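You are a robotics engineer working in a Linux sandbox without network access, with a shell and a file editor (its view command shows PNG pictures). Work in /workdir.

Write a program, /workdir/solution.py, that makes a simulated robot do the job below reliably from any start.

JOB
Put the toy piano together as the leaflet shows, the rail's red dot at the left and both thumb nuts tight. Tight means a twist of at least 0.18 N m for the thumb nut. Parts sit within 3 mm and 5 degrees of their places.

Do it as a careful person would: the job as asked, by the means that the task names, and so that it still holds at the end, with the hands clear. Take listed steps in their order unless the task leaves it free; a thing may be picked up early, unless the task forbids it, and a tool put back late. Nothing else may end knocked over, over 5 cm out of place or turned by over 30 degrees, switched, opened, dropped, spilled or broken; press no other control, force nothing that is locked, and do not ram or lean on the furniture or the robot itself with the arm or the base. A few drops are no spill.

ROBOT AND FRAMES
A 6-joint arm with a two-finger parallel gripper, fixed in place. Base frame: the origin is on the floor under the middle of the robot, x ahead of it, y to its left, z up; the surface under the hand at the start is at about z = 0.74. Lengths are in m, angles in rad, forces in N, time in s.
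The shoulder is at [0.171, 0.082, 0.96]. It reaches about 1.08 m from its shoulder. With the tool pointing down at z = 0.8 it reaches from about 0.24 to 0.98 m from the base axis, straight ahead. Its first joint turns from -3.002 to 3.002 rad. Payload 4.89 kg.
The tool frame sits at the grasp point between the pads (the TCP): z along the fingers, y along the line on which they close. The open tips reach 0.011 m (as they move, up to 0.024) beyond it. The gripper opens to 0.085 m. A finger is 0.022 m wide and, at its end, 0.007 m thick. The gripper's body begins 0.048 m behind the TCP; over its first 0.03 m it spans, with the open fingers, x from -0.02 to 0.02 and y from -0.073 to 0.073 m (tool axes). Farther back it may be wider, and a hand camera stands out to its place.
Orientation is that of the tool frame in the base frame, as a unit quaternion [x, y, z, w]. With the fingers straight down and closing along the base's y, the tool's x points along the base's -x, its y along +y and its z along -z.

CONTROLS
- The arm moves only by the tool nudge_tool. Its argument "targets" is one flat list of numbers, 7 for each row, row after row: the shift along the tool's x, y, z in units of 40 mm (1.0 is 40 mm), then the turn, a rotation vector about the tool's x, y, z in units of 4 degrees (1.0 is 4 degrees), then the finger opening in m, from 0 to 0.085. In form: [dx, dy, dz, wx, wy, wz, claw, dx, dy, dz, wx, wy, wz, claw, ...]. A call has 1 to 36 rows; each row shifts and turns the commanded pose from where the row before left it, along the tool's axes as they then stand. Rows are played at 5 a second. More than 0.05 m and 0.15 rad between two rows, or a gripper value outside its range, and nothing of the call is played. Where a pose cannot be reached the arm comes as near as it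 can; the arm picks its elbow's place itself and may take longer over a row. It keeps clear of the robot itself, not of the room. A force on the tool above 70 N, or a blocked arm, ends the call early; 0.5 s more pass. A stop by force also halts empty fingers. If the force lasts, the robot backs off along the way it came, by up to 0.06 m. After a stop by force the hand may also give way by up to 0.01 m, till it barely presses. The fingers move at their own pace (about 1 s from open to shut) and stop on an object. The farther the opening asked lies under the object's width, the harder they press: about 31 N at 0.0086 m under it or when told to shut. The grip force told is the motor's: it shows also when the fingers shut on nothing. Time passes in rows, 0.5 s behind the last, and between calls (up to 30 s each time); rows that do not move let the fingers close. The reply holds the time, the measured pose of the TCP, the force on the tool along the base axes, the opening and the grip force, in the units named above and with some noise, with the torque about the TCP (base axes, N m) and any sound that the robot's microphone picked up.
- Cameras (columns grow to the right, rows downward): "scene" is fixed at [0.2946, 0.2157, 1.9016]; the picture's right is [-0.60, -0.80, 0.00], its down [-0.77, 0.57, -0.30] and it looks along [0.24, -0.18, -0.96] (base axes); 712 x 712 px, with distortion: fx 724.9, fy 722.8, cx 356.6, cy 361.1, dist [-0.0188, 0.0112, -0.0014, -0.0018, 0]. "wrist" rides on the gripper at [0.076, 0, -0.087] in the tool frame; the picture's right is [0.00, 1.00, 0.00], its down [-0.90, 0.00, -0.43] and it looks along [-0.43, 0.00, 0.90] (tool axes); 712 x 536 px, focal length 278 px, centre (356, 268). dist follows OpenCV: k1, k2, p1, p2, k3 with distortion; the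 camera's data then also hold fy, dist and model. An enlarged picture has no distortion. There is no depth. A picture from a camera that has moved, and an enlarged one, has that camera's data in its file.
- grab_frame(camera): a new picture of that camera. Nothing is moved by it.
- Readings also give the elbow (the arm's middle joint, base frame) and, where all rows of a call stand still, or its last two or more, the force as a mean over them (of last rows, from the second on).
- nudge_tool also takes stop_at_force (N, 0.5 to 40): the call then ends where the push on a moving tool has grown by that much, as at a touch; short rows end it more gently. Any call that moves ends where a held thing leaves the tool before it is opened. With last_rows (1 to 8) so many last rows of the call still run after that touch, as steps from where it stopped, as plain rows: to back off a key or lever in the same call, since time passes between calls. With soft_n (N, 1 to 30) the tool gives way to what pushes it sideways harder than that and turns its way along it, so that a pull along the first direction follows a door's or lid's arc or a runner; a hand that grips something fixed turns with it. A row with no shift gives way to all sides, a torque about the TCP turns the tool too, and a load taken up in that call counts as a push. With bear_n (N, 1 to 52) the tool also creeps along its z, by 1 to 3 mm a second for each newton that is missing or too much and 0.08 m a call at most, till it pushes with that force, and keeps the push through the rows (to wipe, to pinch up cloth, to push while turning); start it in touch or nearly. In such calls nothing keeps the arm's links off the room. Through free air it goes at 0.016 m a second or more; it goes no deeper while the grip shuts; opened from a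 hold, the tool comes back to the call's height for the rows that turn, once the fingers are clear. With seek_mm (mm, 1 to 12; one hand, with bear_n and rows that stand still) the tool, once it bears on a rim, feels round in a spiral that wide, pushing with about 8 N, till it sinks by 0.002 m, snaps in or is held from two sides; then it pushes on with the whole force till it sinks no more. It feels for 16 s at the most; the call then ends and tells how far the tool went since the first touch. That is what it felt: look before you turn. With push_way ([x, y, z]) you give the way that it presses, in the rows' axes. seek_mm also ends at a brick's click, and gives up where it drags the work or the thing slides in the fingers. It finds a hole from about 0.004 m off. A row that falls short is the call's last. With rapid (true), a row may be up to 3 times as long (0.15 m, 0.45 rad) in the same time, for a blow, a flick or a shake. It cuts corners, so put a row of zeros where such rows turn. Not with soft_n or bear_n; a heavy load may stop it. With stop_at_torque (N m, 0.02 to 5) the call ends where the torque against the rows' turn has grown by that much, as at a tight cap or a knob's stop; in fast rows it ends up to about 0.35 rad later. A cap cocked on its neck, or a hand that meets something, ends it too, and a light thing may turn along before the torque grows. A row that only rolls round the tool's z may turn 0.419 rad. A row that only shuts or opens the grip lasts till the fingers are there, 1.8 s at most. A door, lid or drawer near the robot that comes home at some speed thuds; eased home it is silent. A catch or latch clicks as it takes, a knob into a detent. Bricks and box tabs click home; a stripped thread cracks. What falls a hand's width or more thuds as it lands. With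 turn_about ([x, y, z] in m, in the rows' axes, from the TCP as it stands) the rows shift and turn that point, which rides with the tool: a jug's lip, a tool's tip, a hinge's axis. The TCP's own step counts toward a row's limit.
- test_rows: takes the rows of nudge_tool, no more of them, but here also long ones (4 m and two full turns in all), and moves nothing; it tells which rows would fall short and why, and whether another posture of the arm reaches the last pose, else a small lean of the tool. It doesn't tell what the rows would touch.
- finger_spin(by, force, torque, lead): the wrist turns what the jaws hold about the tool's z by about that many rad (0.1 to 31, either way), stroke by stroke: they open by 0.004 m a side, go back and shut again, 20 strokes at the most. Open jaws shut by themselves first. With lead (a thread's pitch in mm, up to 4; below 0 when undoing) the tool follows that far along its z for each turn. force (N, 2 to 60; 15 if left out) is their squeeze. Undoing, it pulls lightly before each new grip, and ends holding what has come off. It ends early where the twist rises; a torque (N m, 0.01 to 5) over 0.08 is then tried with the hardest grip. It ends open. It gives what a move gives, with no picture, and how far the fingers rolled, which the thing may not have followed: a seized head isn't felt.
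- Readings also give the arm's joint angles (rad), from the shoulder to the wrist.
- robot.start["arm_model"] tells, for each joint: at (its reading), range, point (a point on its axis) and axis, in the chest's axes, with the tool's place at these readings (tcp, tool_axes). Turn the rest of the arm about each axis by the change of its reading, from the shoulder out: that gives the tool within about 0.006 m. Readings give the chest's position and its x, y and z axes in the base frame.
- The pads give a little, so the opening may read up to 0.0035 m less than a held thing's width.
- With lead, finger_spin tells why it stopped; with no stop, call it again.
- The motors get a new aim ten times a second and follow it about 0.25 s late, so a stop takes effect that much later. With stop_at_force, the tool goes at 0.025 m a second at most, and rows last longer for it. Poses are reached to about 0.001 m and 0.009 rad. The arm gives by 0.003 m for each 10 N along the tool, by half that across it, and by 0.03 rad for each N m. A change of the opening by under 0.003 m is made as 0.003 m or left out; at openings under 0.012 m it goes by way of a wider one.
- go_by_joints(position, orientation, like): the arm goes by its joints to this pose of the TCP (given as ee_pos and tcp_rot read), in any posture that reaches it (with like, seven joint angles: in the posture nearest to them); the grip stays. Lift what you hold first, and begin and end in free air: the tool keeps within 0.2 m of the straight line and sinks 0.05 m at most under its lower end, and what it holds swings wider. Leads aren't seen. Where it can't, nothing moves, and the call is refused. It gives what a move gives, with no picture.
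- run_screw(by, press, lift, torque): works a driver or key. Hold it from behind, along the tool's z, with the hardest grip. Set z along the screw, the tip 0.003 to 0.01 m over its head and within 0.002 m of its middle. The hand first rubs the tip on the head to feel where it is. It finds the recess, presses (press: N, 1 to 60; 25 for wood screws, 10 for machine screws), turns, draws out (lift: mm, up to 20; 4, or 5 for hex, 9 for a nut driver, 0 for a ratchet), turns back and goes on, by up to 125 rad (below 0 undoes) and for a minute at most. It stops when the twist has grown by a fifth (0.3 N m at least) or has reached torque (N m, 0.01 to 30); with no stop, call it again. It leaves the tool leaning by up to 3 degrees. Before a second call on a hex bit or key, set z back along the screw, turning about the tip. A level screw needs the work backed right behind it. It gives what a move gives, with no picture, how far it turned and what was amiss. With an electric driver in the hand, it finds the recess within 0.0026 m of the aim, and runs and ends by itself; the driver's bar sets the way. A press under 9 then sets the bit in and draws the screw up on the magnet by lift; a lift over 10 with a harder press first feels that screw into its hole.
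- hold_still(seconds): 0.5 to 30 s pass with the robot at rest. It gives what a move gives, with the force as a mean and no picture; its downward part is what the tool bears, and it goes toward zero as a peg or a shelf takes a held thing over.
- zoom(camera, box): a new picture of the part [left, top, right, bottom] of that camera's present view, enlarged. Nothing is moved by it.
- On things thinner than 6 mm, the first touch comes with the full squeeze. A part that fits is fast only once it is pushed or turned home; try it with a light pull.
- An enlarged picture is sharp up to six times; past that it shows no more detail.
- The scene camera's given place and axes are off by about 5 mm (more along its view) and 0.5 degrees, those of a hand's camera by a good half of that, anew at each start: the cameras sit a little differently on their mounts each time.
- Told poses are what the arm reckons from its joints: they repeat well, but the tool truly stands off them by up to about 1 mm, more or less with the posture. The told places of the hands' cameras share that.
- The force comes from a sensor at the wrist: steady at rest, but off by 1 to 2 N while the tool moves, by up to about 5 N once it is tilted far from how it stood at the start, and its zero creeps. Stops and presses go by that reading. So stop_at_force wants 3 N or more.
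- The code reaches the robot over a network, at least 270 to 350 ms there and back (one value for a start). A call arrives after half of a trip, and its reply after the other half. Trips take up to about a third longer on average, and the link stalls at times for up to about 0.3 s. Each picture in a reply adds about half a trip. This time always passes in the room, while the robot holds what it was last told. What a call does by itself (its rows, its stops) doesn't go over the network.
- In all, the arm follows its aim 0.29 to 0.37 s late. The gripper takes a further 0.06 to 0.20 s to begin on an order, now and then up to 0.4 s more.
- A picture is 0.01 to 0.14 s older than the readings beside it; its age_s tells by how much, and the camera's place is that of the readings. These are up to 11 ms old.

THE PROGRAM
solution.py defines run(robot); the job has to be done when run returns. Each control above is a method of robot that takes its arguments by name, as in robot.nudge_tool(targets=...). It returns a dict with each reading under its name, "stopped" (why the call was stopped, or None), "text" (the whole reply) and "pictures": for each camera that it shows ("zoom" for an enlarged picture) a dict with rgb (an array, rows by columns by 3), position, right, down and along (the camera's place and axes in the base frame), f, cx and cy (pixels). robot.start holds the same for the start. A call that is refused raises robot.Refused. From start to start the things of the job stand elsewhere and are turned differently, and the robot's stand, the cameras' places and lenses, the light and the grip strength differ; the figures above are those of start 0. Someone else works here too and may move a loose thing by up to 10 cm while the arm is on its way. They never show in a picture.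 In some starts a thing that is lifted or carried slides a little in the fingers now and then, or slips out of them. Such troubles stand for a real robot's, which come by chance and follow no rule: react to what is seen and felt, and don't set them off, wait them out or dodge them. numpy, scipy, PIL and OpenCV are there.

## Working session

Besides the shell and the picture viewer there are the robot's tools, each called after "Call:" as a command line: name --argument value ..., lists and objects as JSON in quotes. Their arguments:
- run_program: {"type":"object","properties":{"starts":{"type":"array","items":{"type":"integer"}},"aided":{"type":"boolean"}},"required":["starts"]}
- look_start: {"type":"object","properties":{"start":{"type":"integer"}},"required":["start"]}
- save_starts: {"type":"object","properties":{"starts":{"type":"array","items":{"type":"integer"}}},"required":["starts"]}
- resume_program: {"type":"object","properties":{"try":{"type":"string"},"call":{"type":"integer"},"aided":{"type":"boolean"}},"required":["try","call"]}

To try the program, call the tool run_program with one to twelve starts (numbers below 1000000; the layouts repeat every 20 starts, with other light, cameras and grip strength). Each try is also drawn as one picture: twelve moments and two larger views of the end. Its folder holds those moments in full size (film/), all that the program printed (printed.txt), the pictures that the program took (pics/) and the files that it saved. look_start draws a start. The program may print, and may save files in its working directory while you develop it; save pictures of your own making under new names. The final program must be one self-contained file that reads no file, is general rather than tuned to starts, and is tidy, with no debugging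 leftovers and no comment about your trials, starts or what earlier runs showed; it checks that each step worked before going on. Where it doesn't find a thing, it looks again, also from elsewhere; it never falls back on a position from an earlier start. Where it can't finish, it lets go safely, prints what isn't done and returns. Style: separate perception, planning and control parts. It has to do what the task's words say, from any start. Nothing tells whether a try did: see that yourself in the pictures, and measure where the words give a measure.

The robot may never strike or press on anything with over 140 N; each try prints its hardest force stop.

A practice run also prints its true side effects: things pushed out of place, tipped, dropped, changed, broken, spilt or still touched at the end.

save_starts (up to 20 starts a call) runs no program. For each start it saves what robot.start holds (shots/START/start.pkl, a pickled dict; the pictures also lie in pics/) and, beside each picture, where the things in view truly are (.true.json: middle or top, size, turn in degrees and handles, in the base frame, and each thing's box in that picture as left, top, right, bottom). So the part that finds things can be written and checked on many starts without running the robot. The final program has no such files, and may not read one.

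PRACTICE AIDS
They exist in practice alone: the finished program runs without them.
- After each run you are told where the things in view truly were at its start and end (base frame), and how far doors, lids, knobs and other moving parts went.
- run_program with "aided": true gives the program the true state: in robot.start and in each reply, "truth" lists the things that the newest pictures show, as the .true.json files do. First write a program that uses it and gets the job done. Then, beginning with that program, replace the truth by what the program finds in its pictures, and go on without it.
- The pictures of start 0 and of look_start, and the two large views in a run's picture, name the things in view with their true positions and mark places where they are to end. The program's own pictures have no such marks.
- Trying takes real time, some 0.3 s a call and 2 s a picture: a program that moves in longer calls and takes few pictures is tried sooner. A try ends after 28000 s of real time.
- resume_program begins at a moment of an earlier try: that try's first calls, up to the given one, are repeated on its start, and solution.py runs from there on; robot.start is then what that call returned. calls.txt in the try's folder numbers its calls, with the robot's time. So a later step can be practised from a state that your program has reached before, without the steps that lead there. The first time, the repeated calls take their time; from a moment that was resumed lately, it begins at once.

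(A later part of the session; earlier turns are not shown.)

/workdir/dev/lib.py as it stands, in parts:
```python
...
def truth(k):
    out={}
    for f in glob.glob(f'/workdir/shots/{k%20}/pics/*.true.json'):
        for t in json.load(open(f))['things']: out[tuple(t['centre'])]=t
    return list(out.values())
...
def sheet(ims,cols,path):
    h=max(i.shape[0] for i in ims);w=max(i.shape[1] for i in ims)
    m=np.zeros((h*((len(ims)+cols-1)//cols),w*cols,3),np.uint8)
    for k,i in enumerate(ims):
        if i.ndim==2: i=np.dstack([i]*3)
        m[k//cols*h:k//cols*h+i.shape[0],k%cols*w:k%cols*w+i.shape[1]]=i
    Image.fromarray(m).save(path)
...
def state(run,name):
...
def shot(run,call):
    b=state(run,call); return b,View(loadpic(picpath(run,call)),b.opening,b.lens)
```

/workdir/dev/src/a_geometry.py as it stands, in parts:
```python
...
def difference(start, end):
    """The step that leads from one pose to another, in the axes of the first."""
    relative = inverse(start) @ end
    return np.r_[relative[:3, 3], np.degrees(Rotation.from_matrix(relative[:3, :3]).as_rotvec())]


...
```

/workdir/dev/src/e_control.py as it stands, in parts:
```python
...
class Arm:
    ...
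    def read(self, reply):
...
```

```bash
cd /workdir; cat dev/src/b_models.py dev/src/e_control.py
```

```text
# =============================================================================
# Models of the kit and of the hand.
# Kit axes: x to the player's right, y away from the player, z up.
# =============================================================================

KEY_PITCH = 23.5
WHITE_XS = [(k - 3.5) * KEY_PITCH for k in range(8)]
SHARP_XS = [k * KEY_PITCH for k in (-3, -2, 0, 1, 2)]
PIN_ROW = 13.0        # y of the pins under the keys' tails, and of the studs
FELT_TOP = 16.0
CHEEK_TOP = 34.0
RAIL_TOP = 47.8
STUD_X = 107.0
STUD_TOP = 60.0
LID_TOP = 128.0
SLOT_Y = 73.8
MAT_THICKNESS = 9.0
TABLE_HEIGHT = 740.0


def hole(x, y, radius, z, normal):
    return prism(ring(x, y, radius), [z], 2), normal


def white_key(left_notch, right_notch):
    """The origin is the lower end of the hole through the tail."""
    height, half, tail, front, back = 16.8, 11.25, 5.65, -108.2, 12.15
    if left_notch or right_notch:
        solids = [box((-half, half), (front, -65.05), (0, height)),
                  box((-tail if left_notch else -half, tail if right_notch else half), (-65.05, back), (0, height))]
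    else:
        solids = [box((-half, half), (front, back), (0, height))]
    holes = [(0, height, Z), (0, 0, -Z), (-89, 0, -Z)]
    return Shape(solids, [hole(0, y, 2.25, z, normal) for y, z, normal in holes],
                 [((0, y, z), (0, y - 7, z), normal, 1) for y, z, normal in holes]
                 + [((0, -89, height), (0, -96, height), Z, -1)])


def sharp_key():
    sides = (-5.4, 5.4)
    raised = prism([(-63.4, 0), (-15, 0), (-15, 27.8), (-61.4, 27.8), (-63.4, 24.2)], sides, 0)
    return Shape([raised, box(sides, (-15, 11.9), (0, 16.8))],
                 [hole(0, 0, 2.5, 16.8, Z), hole(0, 0, 2.5, 0, -Z), hole(0, -51, 2.5, 0, -Z)], spacing=1.8)


def key_rail():
    holes = [hole(x, 0, 3.6, z, normal) for x in (-STUD_X, STUD_X) for z, normal in ((13.8, Z), (0, -Z))]
    dots = [hole(x, 0, 9.2, 13.8, Z) for x in WHITE_XS]
    warm_end = [((-k * KEY_PITCH + 6.5, 0, 13.8), (k * KEY_PITCH + 6.5, 0, 13.8), Z, 1) for k in (1.5, 2.5, 3.5)]
    return Shape([box((-118.9, 118.9), (-12.9, 12.9), (0, 13.8))], holes + dots, warm_end)


def thumb_nut():
    """A twelve-sided knob, its flats square to x and y, on a round boss."""
    return Shape([prism(ring(0, 0, 13.05, 12), (4.5, 15.8), 2), prism(ring(0, 0, 8, 16), (0, 4.5), 2)],
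                 [hole(0, 0, 3.25, 15.8, Z), hole(0, 0, 3.25, 0, -Z)], spacing=1.6)


def music_rest():
    half = [(55, 0), (55, 62.2), (40, 71.2), (15, 76.1)]
    sheet = prism([(-48, 18), (48, 18), (48, 60), (-48, 60)], [-3], 1)
    red_notes = [((x, -3, 23.3), (x / 2, -3, 22), -Y, 1) for x in (-36.3, 35.7)]
    return Shape([prism(half + [(-x, z) for x, z in half], (-3, 3), 1)], [(sheet, -Y)], red_notes)


def piano_case():
    inner, outer, cheek = 95.5, 118.5, 33.7
    solids = [box((-inner, inner), (26.4, 52.5), (0, cheek)),
              box((-inner, inner), (-104, -96.8), (0, 20.8)),
              box((-inner, inner), (-96.8, 26.4), (0, FELT_TOP)),
              box((-outer, outer), (52.5, 100.9), (0, 122.7)),
              box((-122.5, 122.5), (48.2, 103.4), (122.7, 127.5))]
    for side in (-1, 1):
        wall = [(3.3, 127.5), (10.3, 127.5), (10.3, 140.1), (5.2, 140.1), (3.3, 137.2)]
        solids += [box((side * inner, side * outer), (-104, 52.5), (0, cheek)),
                   prism([(SLOT_Y + side * y, z) for y, z in wall], (-61.2, 61.2), 0),
                   box((side * 55.8, side * 61.2), (SLOT_Y - 3.3, SLOT_Y + 3.3), (127.5, 137.2)),
                   prism(ring(side * STUD_X, PIN_ROW, 3, 12), (cheek, STUD_TOP), 2)]
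    shape = Shape(solids, spacing=3.0)
    shape.keep(shape.points[:, 2] > 3)
    return shape


def case_pins():
    rows = [(WHITE_XS + SHARP_XS, PIN_ROW, 32.3), (WHITE_XS, -76, 28.2), (SHARP_XS, -38, 32.3)]
    return Shape([box((x - 1.8, x + 1.8), (y - 1.8, y + 1.8), (FELT_TOP, top)) for xs, y, top in rows for x in xs])


SHAPES = {
    "right-notched key": white_key(False, True),
    "twin-notched key": white_key(True, True),
    "left-notched key": white_key(True, False),
    "plain key": white_key(False, False),
    "sharp key": sharp_key(),
    "rail": key_rail(),
    "thumb nut": thumb_nut(),
    "music rest": music_rest(),
    "stand": Shape([box((-61.3, 61.3), (-10.3, 10.3), (0, 11.5))]),
    "mat": Shape([box((-460, 460), (-120, 120), (-MAT_THICKNESS, 0))], spacing=8.0),
    "table": Shape([box((-900, 900), (-700, 700), (-60, -MAT_THICKNESS))], spacing=200.0),
    "leaflet": Shape([prism([(0, -9), (190, 280), (300, -9)], (-80, 620), 0)], spacing=30.0),
    "case": piano_case(),
    "pins": case_pins(),
}

FULL_OPENING = 85.0
CAMERA_MOUNT = shift(76.4, 0, -86.9) @ turn(Y, -25.537) @ turn(Z, 90)
CAMERA_FOCAL, CAMERA_CENTRE = 278.0, np.array([356.0, 268.0])


def tip_reach(opening):
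    """How far the fingertips stand beyond the TCP."""
    return np.sqrt(57.2 ** 2 - (opening / 2 - 5.7) ** 2) - 33.2


@functools.lru_cache(maxsize=None)
def hand_shape(opening, with_camera):
    """Fingers, links, palm and camera in the tool's axes, for an opening in whole mm."""
    tip, face = tip_reach(opening), opening / 2
    pivot = np.array([face + 7.8, tip - 44])
    knuckle = np.array([np.interp(opening, (0, 22, 60, 85), values)
                        for values in ((54.5, 58.2, 61.5, 60.6), (-63, -68.6, -79, -87.1))])

    def link(start, end, radius, half_width):
        return prism(np.vstack([ring(*start, radius, 8), ring(*end, radius, 8)]), (-half_width, half_width), 0)

    finger = [box((-11, 11), (face, face + 7), (tip - 38, tip)),
              prism([(face + 7, tip - 6.5), (face + 10, tip - 6.5), (face + 13.5, tip - 11), (face + 13.5, tip - 44),
                     (face + 7, tip - 44)], (-8, 8), 0),
              link(pivot, pivot + (16.8, -6.3), 7.8, 13.5),
              link(pivot + (16.8, -6.3), knuckle, 7.8, 13.5),
              link(pivot, (13.5, -77.2), 6.8, 19.5),
              link(knuckle, (31, -84), 9, 7)]
    palm = [(7, 15, -47.5), (19.5, 21, -55.5), (19.5, 42, -80), (19.5, 38, -100)]
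    body = [np.vstack([box((-x, x), (-y, y), [z]) for x, y, z in palm]),
            prism(ring(0, 0, 40, 12), (-100, -290), 2),
            box((-55, -30), (-22, 22), (-122, -80))]
    camera = [prism([(88, -80), (97, -106), (73, -117), (63, -91)], (-14, 14), 1),
              prism([(70, -100), (75, -113), (37, -129), (37, -113)], (-8, 8), 1)]
    return Shape(finger + [corners * (1, -1, 1) for corners in finger] + body + camera * with_camera, spacing=4.0)


class Body:
    """A shape at a pose in the robot's base frame."""

    def __init__(self, kind, where, shape=None):
        self.kind, self.shape = kind, shape or SHAPES[kind]
        self.pose = pose(where[:3, 3], nearest_rotation(where[:3, :3]))
        self.worth = 0.0

    @property
    def middle(self):
        return carry(self.pose, self.shape.middle)

    @property
    def corners(self):
        return carry(self.pose, self.shape.corners)

    def distance(self, points):
        return self.shape.distance(carry(inverse(self.pose), points))

    def hides(self, eye, points, margin):
        back = inverse(self.pose)
        return self.shape.hides(carry(back, eye), carry(back, points), margin)


def hand_at(tool, opening, with_camera=True):
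    return Body("hand", tool, hand_shape(round(opening), with_camera))


# =============================================================================
# Control: the arm, the fingers and the hand's camera.
# =============================================================================

class Setback(Exception):
    """A step didn't go as planned."""


class Arm:
    """Plays poses as rows of nudge_tool and keeps the latest readings."""

    ROW_SHIFT, ROW_TURN, ROW_ROLL, CALL_ROWS = 46.0, 8.0, 22.0, 36

    def __init__(self, robot):
        self.robot = robot
        self.claw, self.hold, self.lens, self.offset = FULL_OPENING, None, Lens(), np.eye(4)
        self.read(robot.start)

    def call(self, control, **arguments):
        try:
            return getattr(self.robot, control)(**arguments)
        except self.robot.Refused as refusal:
            raise Setback(f"{control} was refused: {refusal}") from refusal

    def read(self, reply):
        self.reading = pose(1000 * np.array(reply["ee_pos"]), Rotation.from_quat(reply["tcp_rot"]).as_matrix())
        self.tool, self.lead = self.reading @ self.offset, np.eye(4)
        self.joints = np.array(reply["joint angles"])
        self.opening = 1000 * reply["grip_width"]
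        self.force, self.torque = np.array(reply["force"]), np.array(reply["torque"])
        self.stopped = reply["stopped"]
        if self.hold is not None and self.opening < self.hold:
            self.hold = None
            raise Setback("the part slipped out of the fingers")

    @property
    def aim(self):
        """The pose that the next row starts from. The arm lands with some scatter, so a miss is only half made up for."""
        return self.tool @ self.lead

    def play(self, poses, claws=None, **options):
        """One row for each pose. Tells whether the tool got to the last one, neither stopped nor falling short."""
        claws = [self.claw] * len(poses) if claws is None else claws
        rows = [np.r_[difference(a, b) / (40, 40, 40, 4, 4, 4), claw / 1000]
                for a, b, claw in zip([self.aim] + poses, poses, claws)]
        self.claw = claws[-1]
        for start in range(0, len(rows), self.CALL_ROWS):
            targets = np.ravel(rows[start:start + self.CALL_ROWS]).tolist()
            self.read(self.call("nudge_tool", targets=targets, **options))
            miss = difference(self.tool, poses[start:start + self.CALL_ROWS][-1])
            if self.stopped or np.abs(miss).max() > 6:
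                return False
        self.lead = step(miss / 2 * (np.abs(miss).max() < 1.5))
        return True

    def paced(self, start, leg, pace):
        """Rows along a leg that speed up and slow down, at up to pace times the longest row."""
        poses = [start] + leg
        steps = np.array([difference(a, b) for a, b in zip(poses, leg)])
        effort = np.maximum(np.linalg.norm(steps[:, :3], axis=1) / self.ROW_SHIFT,
                            np.linalg.norm(steps[:, 3:], axis=1) / self.ROW_TURN) / pace
        done = np.r_[0, np.cumsum(effort + 1e-9)]
        if done[-1] < 1e-3:
            return []
        for count in itertools.count(1):
            speeds = np.minimum(1, 0.35 * np.minimum(np.arange(count) + 1, count - np.arange(count)))
            if speeds.sum() >= done[-1]:
                break
        places = np.interp(np.cumsum(speeds) / speeds.sum() * done[-1], done, np.arange(len(done)))
        indices = np.minimum(places.astype(int), len(leg) - 1)
        return [poses[k] @ step((place - k) * steps[k]) for k, place in zip(indices, places)]

    def travel(self, legs, pace=1.0, claw=None):
        """Follows the legs; the fingers go to claw once the first leg is behind."""
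        rows, claws, start = [], [], self.tool
        for leg in legs:
            rows += self.paced(start, leg, pace)
            claws += [self.claw if claw is None or leg is legs[0] else claw] * (len(rows) - len(claws))
            start = leg[-1]
        if claw is not None and abs(claw - self.claw) > 1:
            waits = max(0, 5 - claws.count(claw))
            rows, claws = rows + [start] * waits, claws + [claw] * waits
        return self.play(rows, claws) if rows else True

    def move(self, target, pace=1.0):
        return self.travel([between(self.tool, target, 8)], pace)

    def settle(self, target, tolerance, points=((0, 0, 0),), tries=3):
        """Corrects the pose until the points, given in the tool's axes, are within tolerance of their level places."""
        for _ in range(tries):
            errors = (carry(self.tool, points) - carry(target, points)) * (1, 1, 0.5)
            if np.linalg.norm(errors, axis=1).max() < tolerance or not self.play([target]):
                return

    def feel(self, target, force, stride):
        """Goes straight to the target in short rows. Tells whether it got there without meeting that force."""
        size = difference(self.tool, target)
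        count = int(max(np.linalg.norm(size[:3]) / stride, np.linalg.norm(size[3:]) / 2)) + 1
        return self.play(between(self.tool, target, count), stop_at_force=force)

    def grip(self, opening):
        self.hold = None
        self.play([self.aim], [np.clip(opening, 0, FULL_OPENING)])

    def grasp(self, width, rough=False):
        """Squeezes a thing of that width, or of any up to it. Tells whether the fingers stopped on it.

        Keeps in hold the opening under which the thing is gone.
        """
        self.grip(0 if rough else width - 9)
        if (3 if rough else width - 4.5) < self.opening < width + 2 + 2 * rough:
            self.hold = 2.5 if rough else self.opening - 2
        return self.hold is not None

    def strokes(self, count, sweep, shut, wide, torque):
        """Rolls forward with the fingers shut and back with them wide, count times, or till the twist reaches torque."""
        angles = np.linspace(0, sweep, int(sweep / self.ROW_ROLL) + 2)
        stroke = [(angle, shut) for angle in angles] + [(angle, wide) for angle in angles[::-1]]
        angles, claws = zip(*(stroke * count)[:-len(angles)])
        return self.play([self.aim @ turn(Z, angle) for angle in angles], claws, stop_at_torque=torque)

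    def twist(self, sweep, torque):
        """Rolls on in small steps, by sweep at most. Tells whether the twist, read at rest, stayed up near torque."""
        start, readings = self.aim, [0.0, 0.0]
        for angle in np.arange(1.5, sweep, 1.5):
            self.play([start @ turn(Z, angle)])
            readings.append(-self.torque @ self.tool[:3, 2])
            if readings[-1] >= torque and readings[-2] >= 0.7 * torque or np.mean(readings[-3:]) >= 0.92 * torque:
                note("  twist", np.array(readings) * 100)
                return True
        note("  twist failed", np.array(readings) * 100)
        return False

    def photograph(self, region=None, opening=None):
        """A view from the hand's camera. From here on the tool's pose is reckoned from that view's."""
        if region is None:
            picture = self.call("grab_frame", camera="wrist")["pictures"]["wrist"]
        else:
            picture = self.call("zoom", camera="wrist", box=[round(edge) for edge in region])["pictures"]["zoom"]
        view = View(picture, self.opening if opening is None else opening, self.lens)
        self.offset, self.tool = inverse(self.reading) @ view.tool, view.tool
        return view
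```

```bash
cd /workdir; ls runs/032_start425 runs/032_start425/film; cat runs/032_start425/notes.txt | tail -80
```

```text
runs/032_start425:
calls.txt
film
film.png
notes.txt
pics
printed.txt
shot_10.pkl
shot_101.pkl
shot_103.pkl
shot_110.pkl
shot_112.pkl
shot_114.pkl
shot_116.pkl
shot_118.pkl
shot_12.pkl
shot_120.pkl
shot_122.pkl
shot_124.pkl
shot_126.pkl
shot_128.pkl
shot_138.pkl
shot_14.pkl
shot_140.pkl
shot_142.pkl
shot_144.pkl
shot_146.pkl
shot_148.pkl
shot_150.pkl
shot_152.pkl
shot_157.pkl
shot_16.pkl
shot_162.pkl
shot_165.pkl
shot_167.pkl
shot_169.pkl
shot_175.pkl
shot_177.pkl
shot_179.pkl
shot_18.pkl
shot_181.pkl
shot_183.pkl
shot_185.pkl
shot_187.pkl
shot_189.pkl
shot_191.pkl
shot_193.pkl
shot_198.pkl
shot_20.pkl
shot_202.pkl
shot_205.pkl
shot_207.pkl
shot_212.pkl
shot_218.pkl
shot_22.pkl
shot_223.pkl
shot_225.pkl
shot_227.pkl
shot_232.pkl
shot_236.pkl
shot_239.pkl
shot_24.pkl
shot_241.pkl
shot_243.pkl
shot_248.pkl
shot_257.pkl
shot_26.pkl
shot_260.pkl
shot_262.pkl
shot_264.pkl
shot_269.pkl
shot_272.pkl
shot_275.pkl
shot_277.pkl
shot_279.pkl
shot_28.pkl
shot_284.pkl
shot_293.pkl
shot_296.pkl
shot_298.pkl
shot_30.pkl
shot_300.pkl
shot_305.pkl
shot_309.pkl
shot_318.pkl
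shot_32.pkl
shot_324.pkl
shot_328.pkl
shot_331.pkl
shot_333.pkl
shot_335.pkl
shot_34.pkl
shot_340.pkl
shot_345.pkl
shot_353.pkl
shot_357.pkl
shot_36.pkl
shot_360.pkl
shot_362.pkl
shot_364.pkl
shot_366.pkl
shot_368.pkl
shot_370.pkl
shot_372.pkl
shot_374.pkl
shot_376.pkl
shot_38.pkl
shot_382.pkl
shot_385.pkl
shot_388.pkl
shot_390.pkl
shot_392.pkl
shot_397.pkl
shot_4.pkl
shot_40.pkl
shot_404.pkl
shot_407.pkl
shot_409.pkl
shot_411.pkl
shot_416.pkl
shot_42.pkl
shot_421.pkl
shot_423.pkl
shot_425.pkl
shot_430.pkl
shot_438.pkl
shot_44.pkl
shot_440.pkl
shot_442.pkl
shot_444.pkl
shot_446.pkl
shot_448.pkl
shot_450.pkl
shot_452.pkl
shot_454.pkl
shot_456.pkl
shot_458.pkl
shot_46.pkl
shot_460.pkl
shot_462.pkl
shot_464.pkl
shot_466.pkl
shot_468.pkl
shot_473.pkl
shot_477.pkl
shot_48.pkl
shot_480.pkl
shot_483.pkl
shot_485.pkl
shot_491.pkl
shot_494.pkl
shot_50.pkl
shot_55.pkl
shot_557.pkl
shot_559.pkl
shot_561.pkl
shot_566.pkl
shot_569.pkl
shot_59.pkl
shot_6.pkl
shot_62.pkl
shot_633.pkl
shot_635.pkl
shot_638.pkl
shot_64.pkl
shot_640.pkl
shot_642.pkl
shot_644.pkl
shot_646.pkl
shot_648.pkl
shot_650.pkl
shot_652.pkl
shot_654.pkl
shot_656.pkl
shot_66.pkl
shot_662.pkl
shot_665.pkl
shot_668.pkl
shot_71.pkl
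shot_75.pkl
shot_78.pkl
shot_8.pkl
shot_80.pkl
shot_82.pkl
shot_87.pkl
shot_96.pkl
shot_99.pkl
solution.py
state_1.pkl
state_10.pkl
state_11.pkl
state_12.pkl
state_13.pkl
state_14.pkl
state_15.pkl
state_16.pkl
state_17.pkl
state_2.pkl
state_3.pkl
state_4.pkl
state_5.pkl
state_6.pkl
state_7.pkl
state_8.pkl
state_9.pkl
state_survey.pkl
texts.txt
trace.txt

runs/032_start425/film:
00_0s.png
01_42s.png
02_113s.png
03_163s.png
04_227s.png
05_345s.png
06_544s.png
07_755s.png
08_999s.png
09_1181s.png
10_1394s.png
11_1624s.png
423 seen rail 0.94 [0.42 0.36 0.44 -0.02 0.16 0.05] None 18.00
425   still 0.93 [0.36 -0.19 0.48 -0.00 -0.15 0.02]
427 take False [-0.33 0.00 0.07 0.00 0.22 0.00] 0.20 [0.20 -0.30 -0.20]
430   held 0.36 [-2.3 -0.1 2.2 -1.3 -3.9 0.8] [-1.6 -0.2 0.0]
430 SETBACK the rail isn't seen in the hand
435    STOP stopped in row 7: the force on the tool changed by as much as was asked; the commanded pose now lies on the row's line, as far along as the tool got
435   down True [0.3 -0.1 2.1 0.1 0.0 -0.0] [-0.3 -0.8 0.6]
438   lies rail 0.89 [0.3 0.7 0.4 -0.0 0.1 -0.7]
454 piano 0.65 [-0.01 0.17 -0.00 -0.00 -0.00 0.05]
466 seen rail 0.94 [0.35 0.21 0.00 -0.01 -0.20 0.05] None 18.00
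468   still 0.90 [-0.12 -0.20 0.29 0.00 -0.09 0.01]
470 take False [-0.41 -0.00 -0.00 0.00 -0.22 0.00] 0.20 [-0.2 -1.0 0.1]
473   held 0.84 [0.6 -0.0 -0.3 -0.4 -4.3 0.0] [-0.20 -0.40 -0.40]
473   case 0.69 0.25 [0.07 -0.15 0.03 -0.00 0.00 0.00]
476   low [0.5 1.0 18.2 0.5 0.0 17.9] [0.0 -0.8 -0.4] [0.01 -0.01 0.06]
477   held 0.84 [-0.1 -0.0 -0.2 0.1 -3.1 -0.0] [0.0 -0.8 -0.4]
477   verify [6.3 17.6]
480   check 0.90 [0.9 -0.2 -0.1 -0.2 -0.2 -0.0]
480 == left thumb nut
483 seen thumb nut 0.81 [-0.2 -0.7 -0.0 0.0 0.0 -0.2] None 18.00
485   still 0.76 [0.03 -0.13 0.01 0.01 0.01 -0.03]
487 take False [0.19 0.00 0.21 -0.00 -0.05 0.00] 0.80 [0.6 -0.2 0.8]
491   held 0.71 [0.08 -0.18 0.22 0.40 -0.11 0.22] [0.3 -0.1 0.8]
491   case 0.64 0.05 [0.8 -0.4 0.1 0.0 -0.0 -0.0]
493    STOP stopped in row 7: the force on the tool changed by as much as was asked; the commanded pose now lies on the row's line, as far along as the tool got
493   low [-0.4 -0.5 5.2] [0.6 0.5 -1.9] [-0.04 0.09 0.01]
494   held 0.75 [-0.01 0.00 -0.00 0.00 -0.00 0.00] [0.6 0.5 -1.9]
494   verify [5.6]
497   strokes True 5.62 [-0.3 0.3 -5.4 -0.2 0.0 39.3] 25.70 [1.8 3.5 0.4] [2.0 14.0 3.0]
500   strokes True 4.95 [0.0 0.6 -5.0 -0.1 0.3 40.0] 25.20 [-1.1 4.5 1.1] [3.0 11.0 5.0]
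503   strokes True 4.29 [-0.1 0.2 -4.2 0.0 0.2 39.7] 26.00 [-1.1 3.0 0.2] [7.0 13.0 3.0]
507   strokes True 3.62 [-0.4 0.3 -3.3 0.0 0.0 40.0] 26.00 [0.0 -0.2 0.7] [1.0 5.0 4.0]
510   strokes True 2.95 [0.2 0.5 -2.6 -0.1 0.2 39.9] 25.20 [-2.0 1.6 1.3] [2.0 15.0 4.0]
513   strokes True 2.29 [-0.3 0.1 -2.4 0.0 0.0 40.3] 25.20 [-1.1 4.4 0.5] [8.0 15.0 4.0]
518   strokes True 1.62 [-0.7 -0.1 -1.3 0.4 0.0 39.8] 25.20 [0.9 -0.2 0.7] [-4.0 21.0 3.0]
521   strokes True 0.95 [0.0 0.2 -1.1 -0.1 -0.3 40.0] 25.20 [0.7 0.6 0.7] [-5.0 8.0 3.0]
524   strokes True 0.29 [-0.1 -0.1 -0.1 0.0 -0.1 39.9] 25.20 [1.1 0.1 0.9] [1.0 16.0 4.0]
527   strokes True -0.38 [-0.1 -0.2 0.1 -0.2 -0.1 40.1] 25.70 [1.0 0.2 0.6] [1.0 15.0 5.0]
530    STOP stopped in row 5: the torque grew by the amount asked; the commanded pose is now the measured one
530   strokes False -1.05 [-0.1 -0.0 -0.0 0.0 0.1 15.2] 32.00 [0.5 0.0 0.8] [2.0 9.0 4.0]
554   twist [0.0 0.0 21.0 21.0 19.0 21.0 19.0 17.0 15.0 15.0 13.0 11.1 3.1 10.0 9.0 9.0 5.1 6.0 10.0 16.0 18.0 21.1 24.9]
557   check 0.85 [-0.0 0.0 -0.5 1.2 -0.1 11.8]
557 == right thumb nut
559 seen thumb nut 0.82 [-0.37 0.45 -0.00 -0.01 0.01 0.34] None 18.00
561   still 0.75 [-0.08 0.17 0.02 -0.00 -0.01 0.04]
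563 take False [-0.05 -0.00 0.11 0.00 0.12 0.00] 0.50 [0.5 0.1 1.3]
566   held 0.73 [0.05 -0.01 0.02 -0.01 -0.01 -0.00] [0.6 0.0 0.8]
566   case 0.67 0.04 [-0.01 0.10 0.01 0.00 0.00 -0.00]
568    STOP stopped in row 7: the force on the tool changed by as much as was asked; the commanded pose now lies on the row's line, as far along as the tool got
568   low [-0.2 0.0 5.7] [0.8 0.0 1.6] [0.05 0.12 0.01]
569   held 0.80 [0.19 -0.01 0.06 -0.00 -0.05 -0.00] [0.8 0.0 1.6]
569   verify [5.6]
572   strokes True 5.63 [-0.0 0.2 -5.4 0.1 -0.4 20.3] 25.70 [1.6 3.3 0.9] [2.0 15.0 5.0]
575   strokes True 4.96 [0.3 0.4 -5.0 -0.3 0.1 20.0] 25.20 [-1.5 4.1 1.0] [3.0 15.0 6.0]
580   strokes True 4.30 [-0.9 -0.0 -4.2 -0.1 -0.1 20.0] 25.20 [0.5 -0.6 0.5] [7.0 14.0 6.0]
585   strokes True 3.63 [-0.4 0.2 -3.8 -0.1 0.2 19.8] 26.00 [0.9 -0.9 1.0] [14.0 15.0 6.0]
588   strokes True 2.96 [-0.0 0.5 -2.7 0.1 -0.2 20.0] 25.70 [0.9 0.1 0.7] [8.0 19.0 3.0]
591   strokes True 2.30 [-0.4 -0.0 -1.9 0.1 0.2 20.2] 25.70 [1.9 2.5 0.6] [8.0 16.0 6.0]
594   strokes True 1.63 [-0.3 0.1 -2.3 -0.1 -0.2 19.9] 26.00 [0.5 0.0 0.7] [4.0 10.0 6.0]
597   strokes True 0.96 [-0.3 0.3 -0.5 0.1 -0.1 20.1] 26.00 [0.7 0.1 1.0] [2.0 15.0 5.0]
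600   strokes True 0.30 [-0.1 0.2 -0.0 -0.1 -0.2 19.5] 25.70 [1.0 -0.2 1.1] [3.0 17.0 5.0]
603   strokes True -0.37 [-0.3 0.2 -0.4 0.1 0.2 20.0] 25.70 [0.9 -0.8 1.0] [11.0 14.0 4.0]
606    STOP stopped in row 20: the torque grew by the amount asked; the commanded pose is now the measured one
606   strokes False -1.04 [-0.2 0.4 -0.7 -0.2 0.0 -17.8] 25.20 [1.1 0.3 0.8] [-2.0 19.0 -1.0]
630   twist [0.0 0.0 4.9 5.9 6.0 6.0 8.9 10.9 12.1 9.0 5.9 3.0 4.9 5.0 13.9 12.9 15.0 16.9 19.9 22.0 18.9 21.0 24.9]
633   check 0.81 [0.02 -0.01 -0.30 0.02 0.12 0.15]
633 == music rest
635 seen None None 18.00
635 SETBACK the music rest isn't where it was
642 piano 0.68 [0.19 0.38 -0.08 -0.00 -0.00 -0.08]
652 found 1 of 1 music 0.76 [-240.0 49.0 38.0] [0.0 0.0 1.0]
654 seen music rest 0.62 [0.22 -0.28 0.10 -0.19 -0.04 0.01] None 18.00
656   still 0.77 [0.02 -0.45 0.06 -0.13 0.05 -0.06]
658 take False [-0.07 0.00 0.04 -0.00 -0.04 0.00] 0.00 [1.3 -0.2 1.5]
662   held 0.74 [-0.06 -0.23 -0.14 0.42 0.14 0.03] [0.5 0.0 0.9]
662   case 0.66 0.24 [0.10 -0.17 0.01 -0.00 -0.00 0.01]
664   low [0.1 0.5 2.3 0.1 0.3 2.2] [0.9 0.2 1.6] [0.10 0.15 0.03]
665   held 0.67 [0.04 0.00 -0.00 -0.00 0.01 -0.00] [0.9 0.2 1.6]
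665   verify [2.7 2.6]
668   check 0.80 [0.1 -0.0 0.7 -0.1 -0.1 0.0]
```

```bash
cd /workdir; ls runs/032_start425/film runs/032_start425/pics | tail -30; ls start0/pics; cat dev/lib.py
```

```text
689_zoom.json
689_zoom.png
691_zoom.json
691_zoom.png
694_zoom.json
694_zoom.png
697_zoom.json
697_zoom.png
699_zoom.json
699_zoom.png
701_zoom.json
701_zoom.png
703_zoom.json
703_zoom.png
705_zoom.json
705_zoom.png
707_zoom.json
707_zoom.png
709_zoom.json
709_zoom.png
711_zoom.json
711_zoom.png
713_zoom.json
713_zoom.png
719_zoom.json
719_zoom.png
722_zoom.json
722_zoom.png
725_zoom.json
725_zoom.png
000_scene.json
000_scene.png
000_wrist.json
000_wrist.png
import glob,json,sys,time,pickle,os
from PIL import Image
exec(compile(''.join(open(f).read() for f in sorted(glob.glob('/workdir/dev/src/[a-f]*.py'))),'lib','exec'))
np.set_printoptions(suppress=True,precision=2,linewidth=170)
def loadpic(path):
    d=json.load(open(path[:-4]+'.json')); d['rgb']=np.array(Image.open(path).convert('RGB')); return d
def truth(k):
    out={}
    for f in glob.glob(f'/workdir/shots/{k%20}/pics/*.true.json'):
        for t in json.load(open(f))['things']: out[tuple(t['centre'])]=t
    return list(out.values())
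def true_case(k):
    t=[t for t in truth(k) if 'case' in t['name']][0]
    return Body('case',shift(t['centre'][0]*1000,t['centre'][1]*1000,t['foot_top_z'][0]*1000)@turn(Z,t['yaw']))
def overlay(view,bodies,others=(),scale=1,crop=None):
    im=cv2.resize(view.rgb,None,fx=scale,fy=scale,interpolation=cv2.INTER_CUBIC)
    for b in bodies:
        t=Trace(b,view,[o for o in others if o is not b],3.0)
        s=t.strength[:,15:18].max(1) if len(t.points) else []
        for u,q in zip(view.project(t.points),s):
            cv2.circle(im,tuple((((u+.5)*scale-.5)*16).astype(int)),14,(0,255,255) if q>.3 else (255,0,255),-1,cv2.LINE_AA,4)
    return im
def sheet(ims,cols,path):
    h=max(i.shape[0] for i in ims);w=max(i.shape[1] for i in ims)
    m=np.zeros((h*((len(ims)+cols-1)//cols),w*cols,3),np.uint8)
    for k,i in enumerate(ims):
        if i.ndim==2: i=np.dstack([i]*3)
        m[k//cols*h:k//cols*h+i.shape[0],k%cols*w:k%cols*w+i.shape[1]]=i
    Image.fromarray(m).save(path)
def survey_data(k):
    d=[d for d in sorted(glob.glob(f'/workdir/runs/*_start{k}')) if os.path.exists(d+'/cal.pkl') or os.path.exists(d+'/state_survey.pkl')][-1]; lens=Lens()
    if os.path.exists(d+'/cal.pkl'): C,lens.offset,_=pickle.load(open(d+'/cal.pkl','rb'))
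    else: s=pickle.load(open(d+'/state_survey.pkl','rb')); C,lens.offset=s['case'][1],s['lens']
    return Body('case',C),[View(loadpic(f),85.1,lens) for f in sorted(glob.glob(d+'/pics/*zoom.png'))[:17]]
def picpath(run,call):
    d=glob.glob(f'/workdir/runs/{run}*')[0] if not run.startswith('/') else run
    calls=sorted(int(os.path.basename(f)[5:-4]) for f in glob.glob(d+'/shot_*.pkl'))
    fs=sorted(glob.glob(d+'/pics/*.png'),key=lambda f:int(os.path.basename(f).split('_')[0])); fs=[f for f in fs if not os.path.basename(f).startswith('000')]
    return fs[len(fs)-len(calls)+calls.index(call)]
def state(run,name):
    d=glob.glob(f'/workdir/runs/{run}*')[0]
    s=pickle.load(open(f'{d}/state_{name}.pkl','rb')) if isinstance(name,str) else pickle.load(open(f'{d}/shot_{name}.pkl','rb'))
    def B(t):
        if t is None: return None
        b=Body(t[0],t[1]); b.worth=t[2]; return b
    b=Bench(); b.case=B(s['case']); b.mat=B(s['mat']); b.stand=B(s['stand']); b.loose=[B(x) for x in s['loose']]; [b.add_seated(*t) for t in s['seated']]
    b.lens=Lens(); b.lens.offset=s['lens']; b.load=B(s['load']); b.width=s['width']; b.opening=s['width'] or s['arm']['opening']
    b.kin=Kinematics.__new__(Kinematics); b.kin.__dict__.update(s['kin']); b.arm=s['arm']; return b
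def shot(run,call):
    b=state(run,call); return b,View(loadpic(picpath(run,call)),b.opening,b.lens)
```

View /workdir/runs/032_start425/film.png

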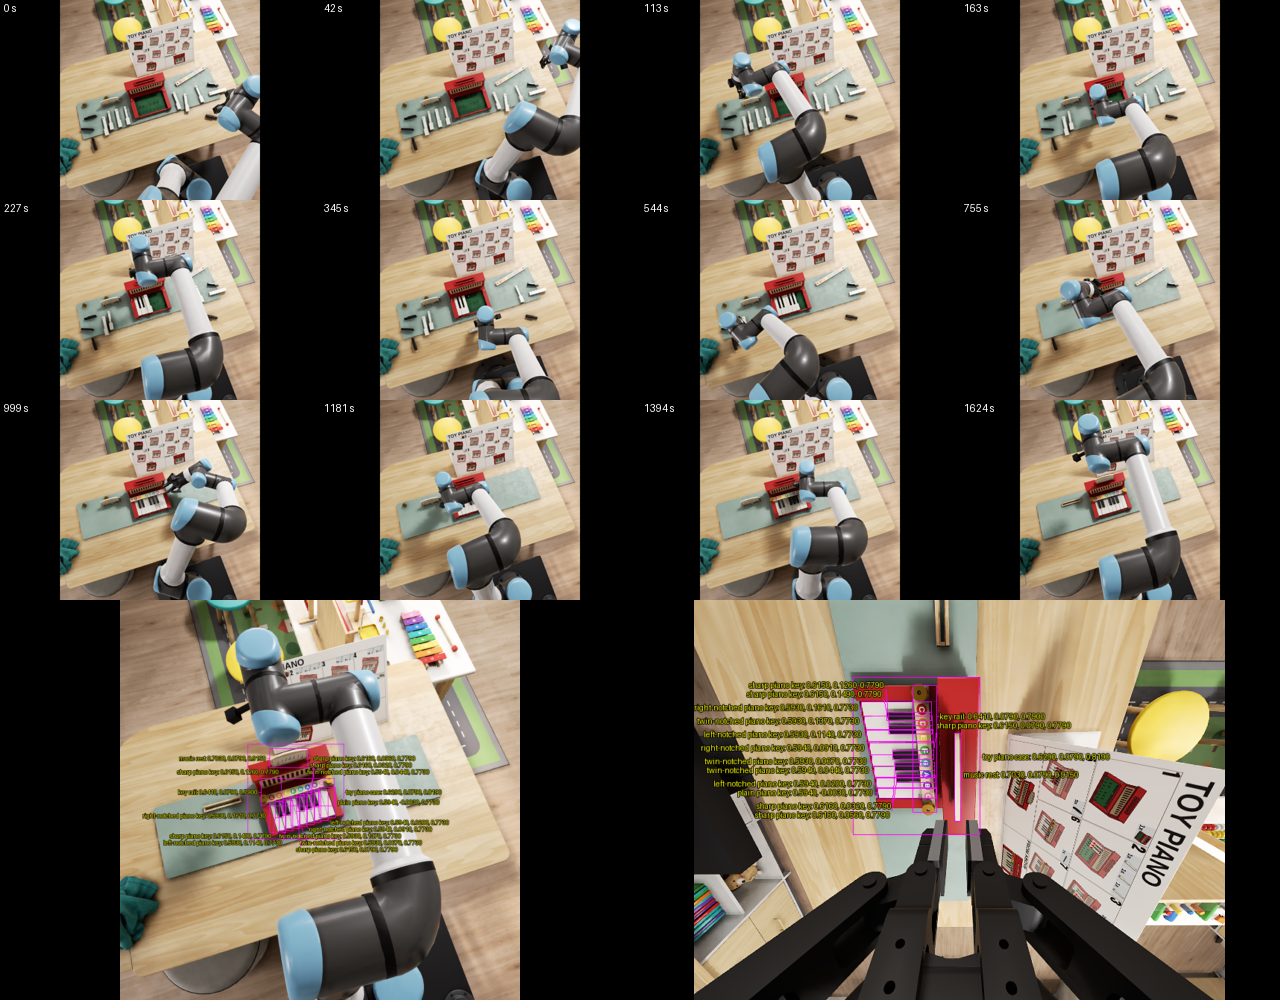

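```bash
cd /workdir/dev; cat > /tmp/v1.py <<'E'
exec(open('/workdir/dev/lib.py').read())
def note(*a): pass
ims=[]
for c in (635,644,646,648,650,652,654,656,668):
    b,v=shot('032_start425',c)
    im=v.rgb.copy(); im=cv2.resize(im,None,fx=440/max(im.shape[:2]),fy=440/max(im.shape[:2]),interpolation=cv2.INTER_AREA)
    cv2.putText(im,str(c),(5,20),0,0.7,(255,255,0),2); ims.append(im)
sheet(ims,3,'/tmp/s.png')
b=state('032_start425','17')
for x in b.loose: print(x.kind,x.worth,difference(b.case.pose,x.pose))
b=state('032_start425','survey')
for x in b.loose: 
    if 'rest' in x.kind: print(x.kind,x.worth,difference(b.case.pose,x.pose))
b=state('032_start425',654)
for x in b.loose: print(x.kind,x.worth,difference(b.case.pose,x.pose))
print(difference(b.case.pose,b.stand.pose))
for t in truth(425):
    if 'rest' in t['name'] or 'case' in t['name'] or 'stand' in t['name']: print(t)
E
python3 /tmp/v1.py
```

```text
music rest 0.7388527600244276 [-239.36   48.05   -0.03   -0.23   -0.12   -0.  ]
music rest 0.7559026812978882 [-239.86   49.27   -0.22    0.24    0.46  179.97]
[-240.48   48.71   -0.79   -0.22   -0.1    -0.06]
{'name': 'toy piano case', 'centre': [0.629, 0.08, 0.819], 'size': [0.246, 0.208, 0.14], 'yaw': -90.0, 'tilt': 0, 'foot_top_z': [0.749, 0.889], 'box': [159, 254, 343, 444]}
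{'name': 'music rest', 'centre': [0.677, 0.32, 0.787], 'size': [0.11, 0.006, 0.076], 'yaw': -90.0, 'tilt': 0, 'foot_top_z': [0.749, 0.825], 'box': [133, 424, 182, 485]}
```

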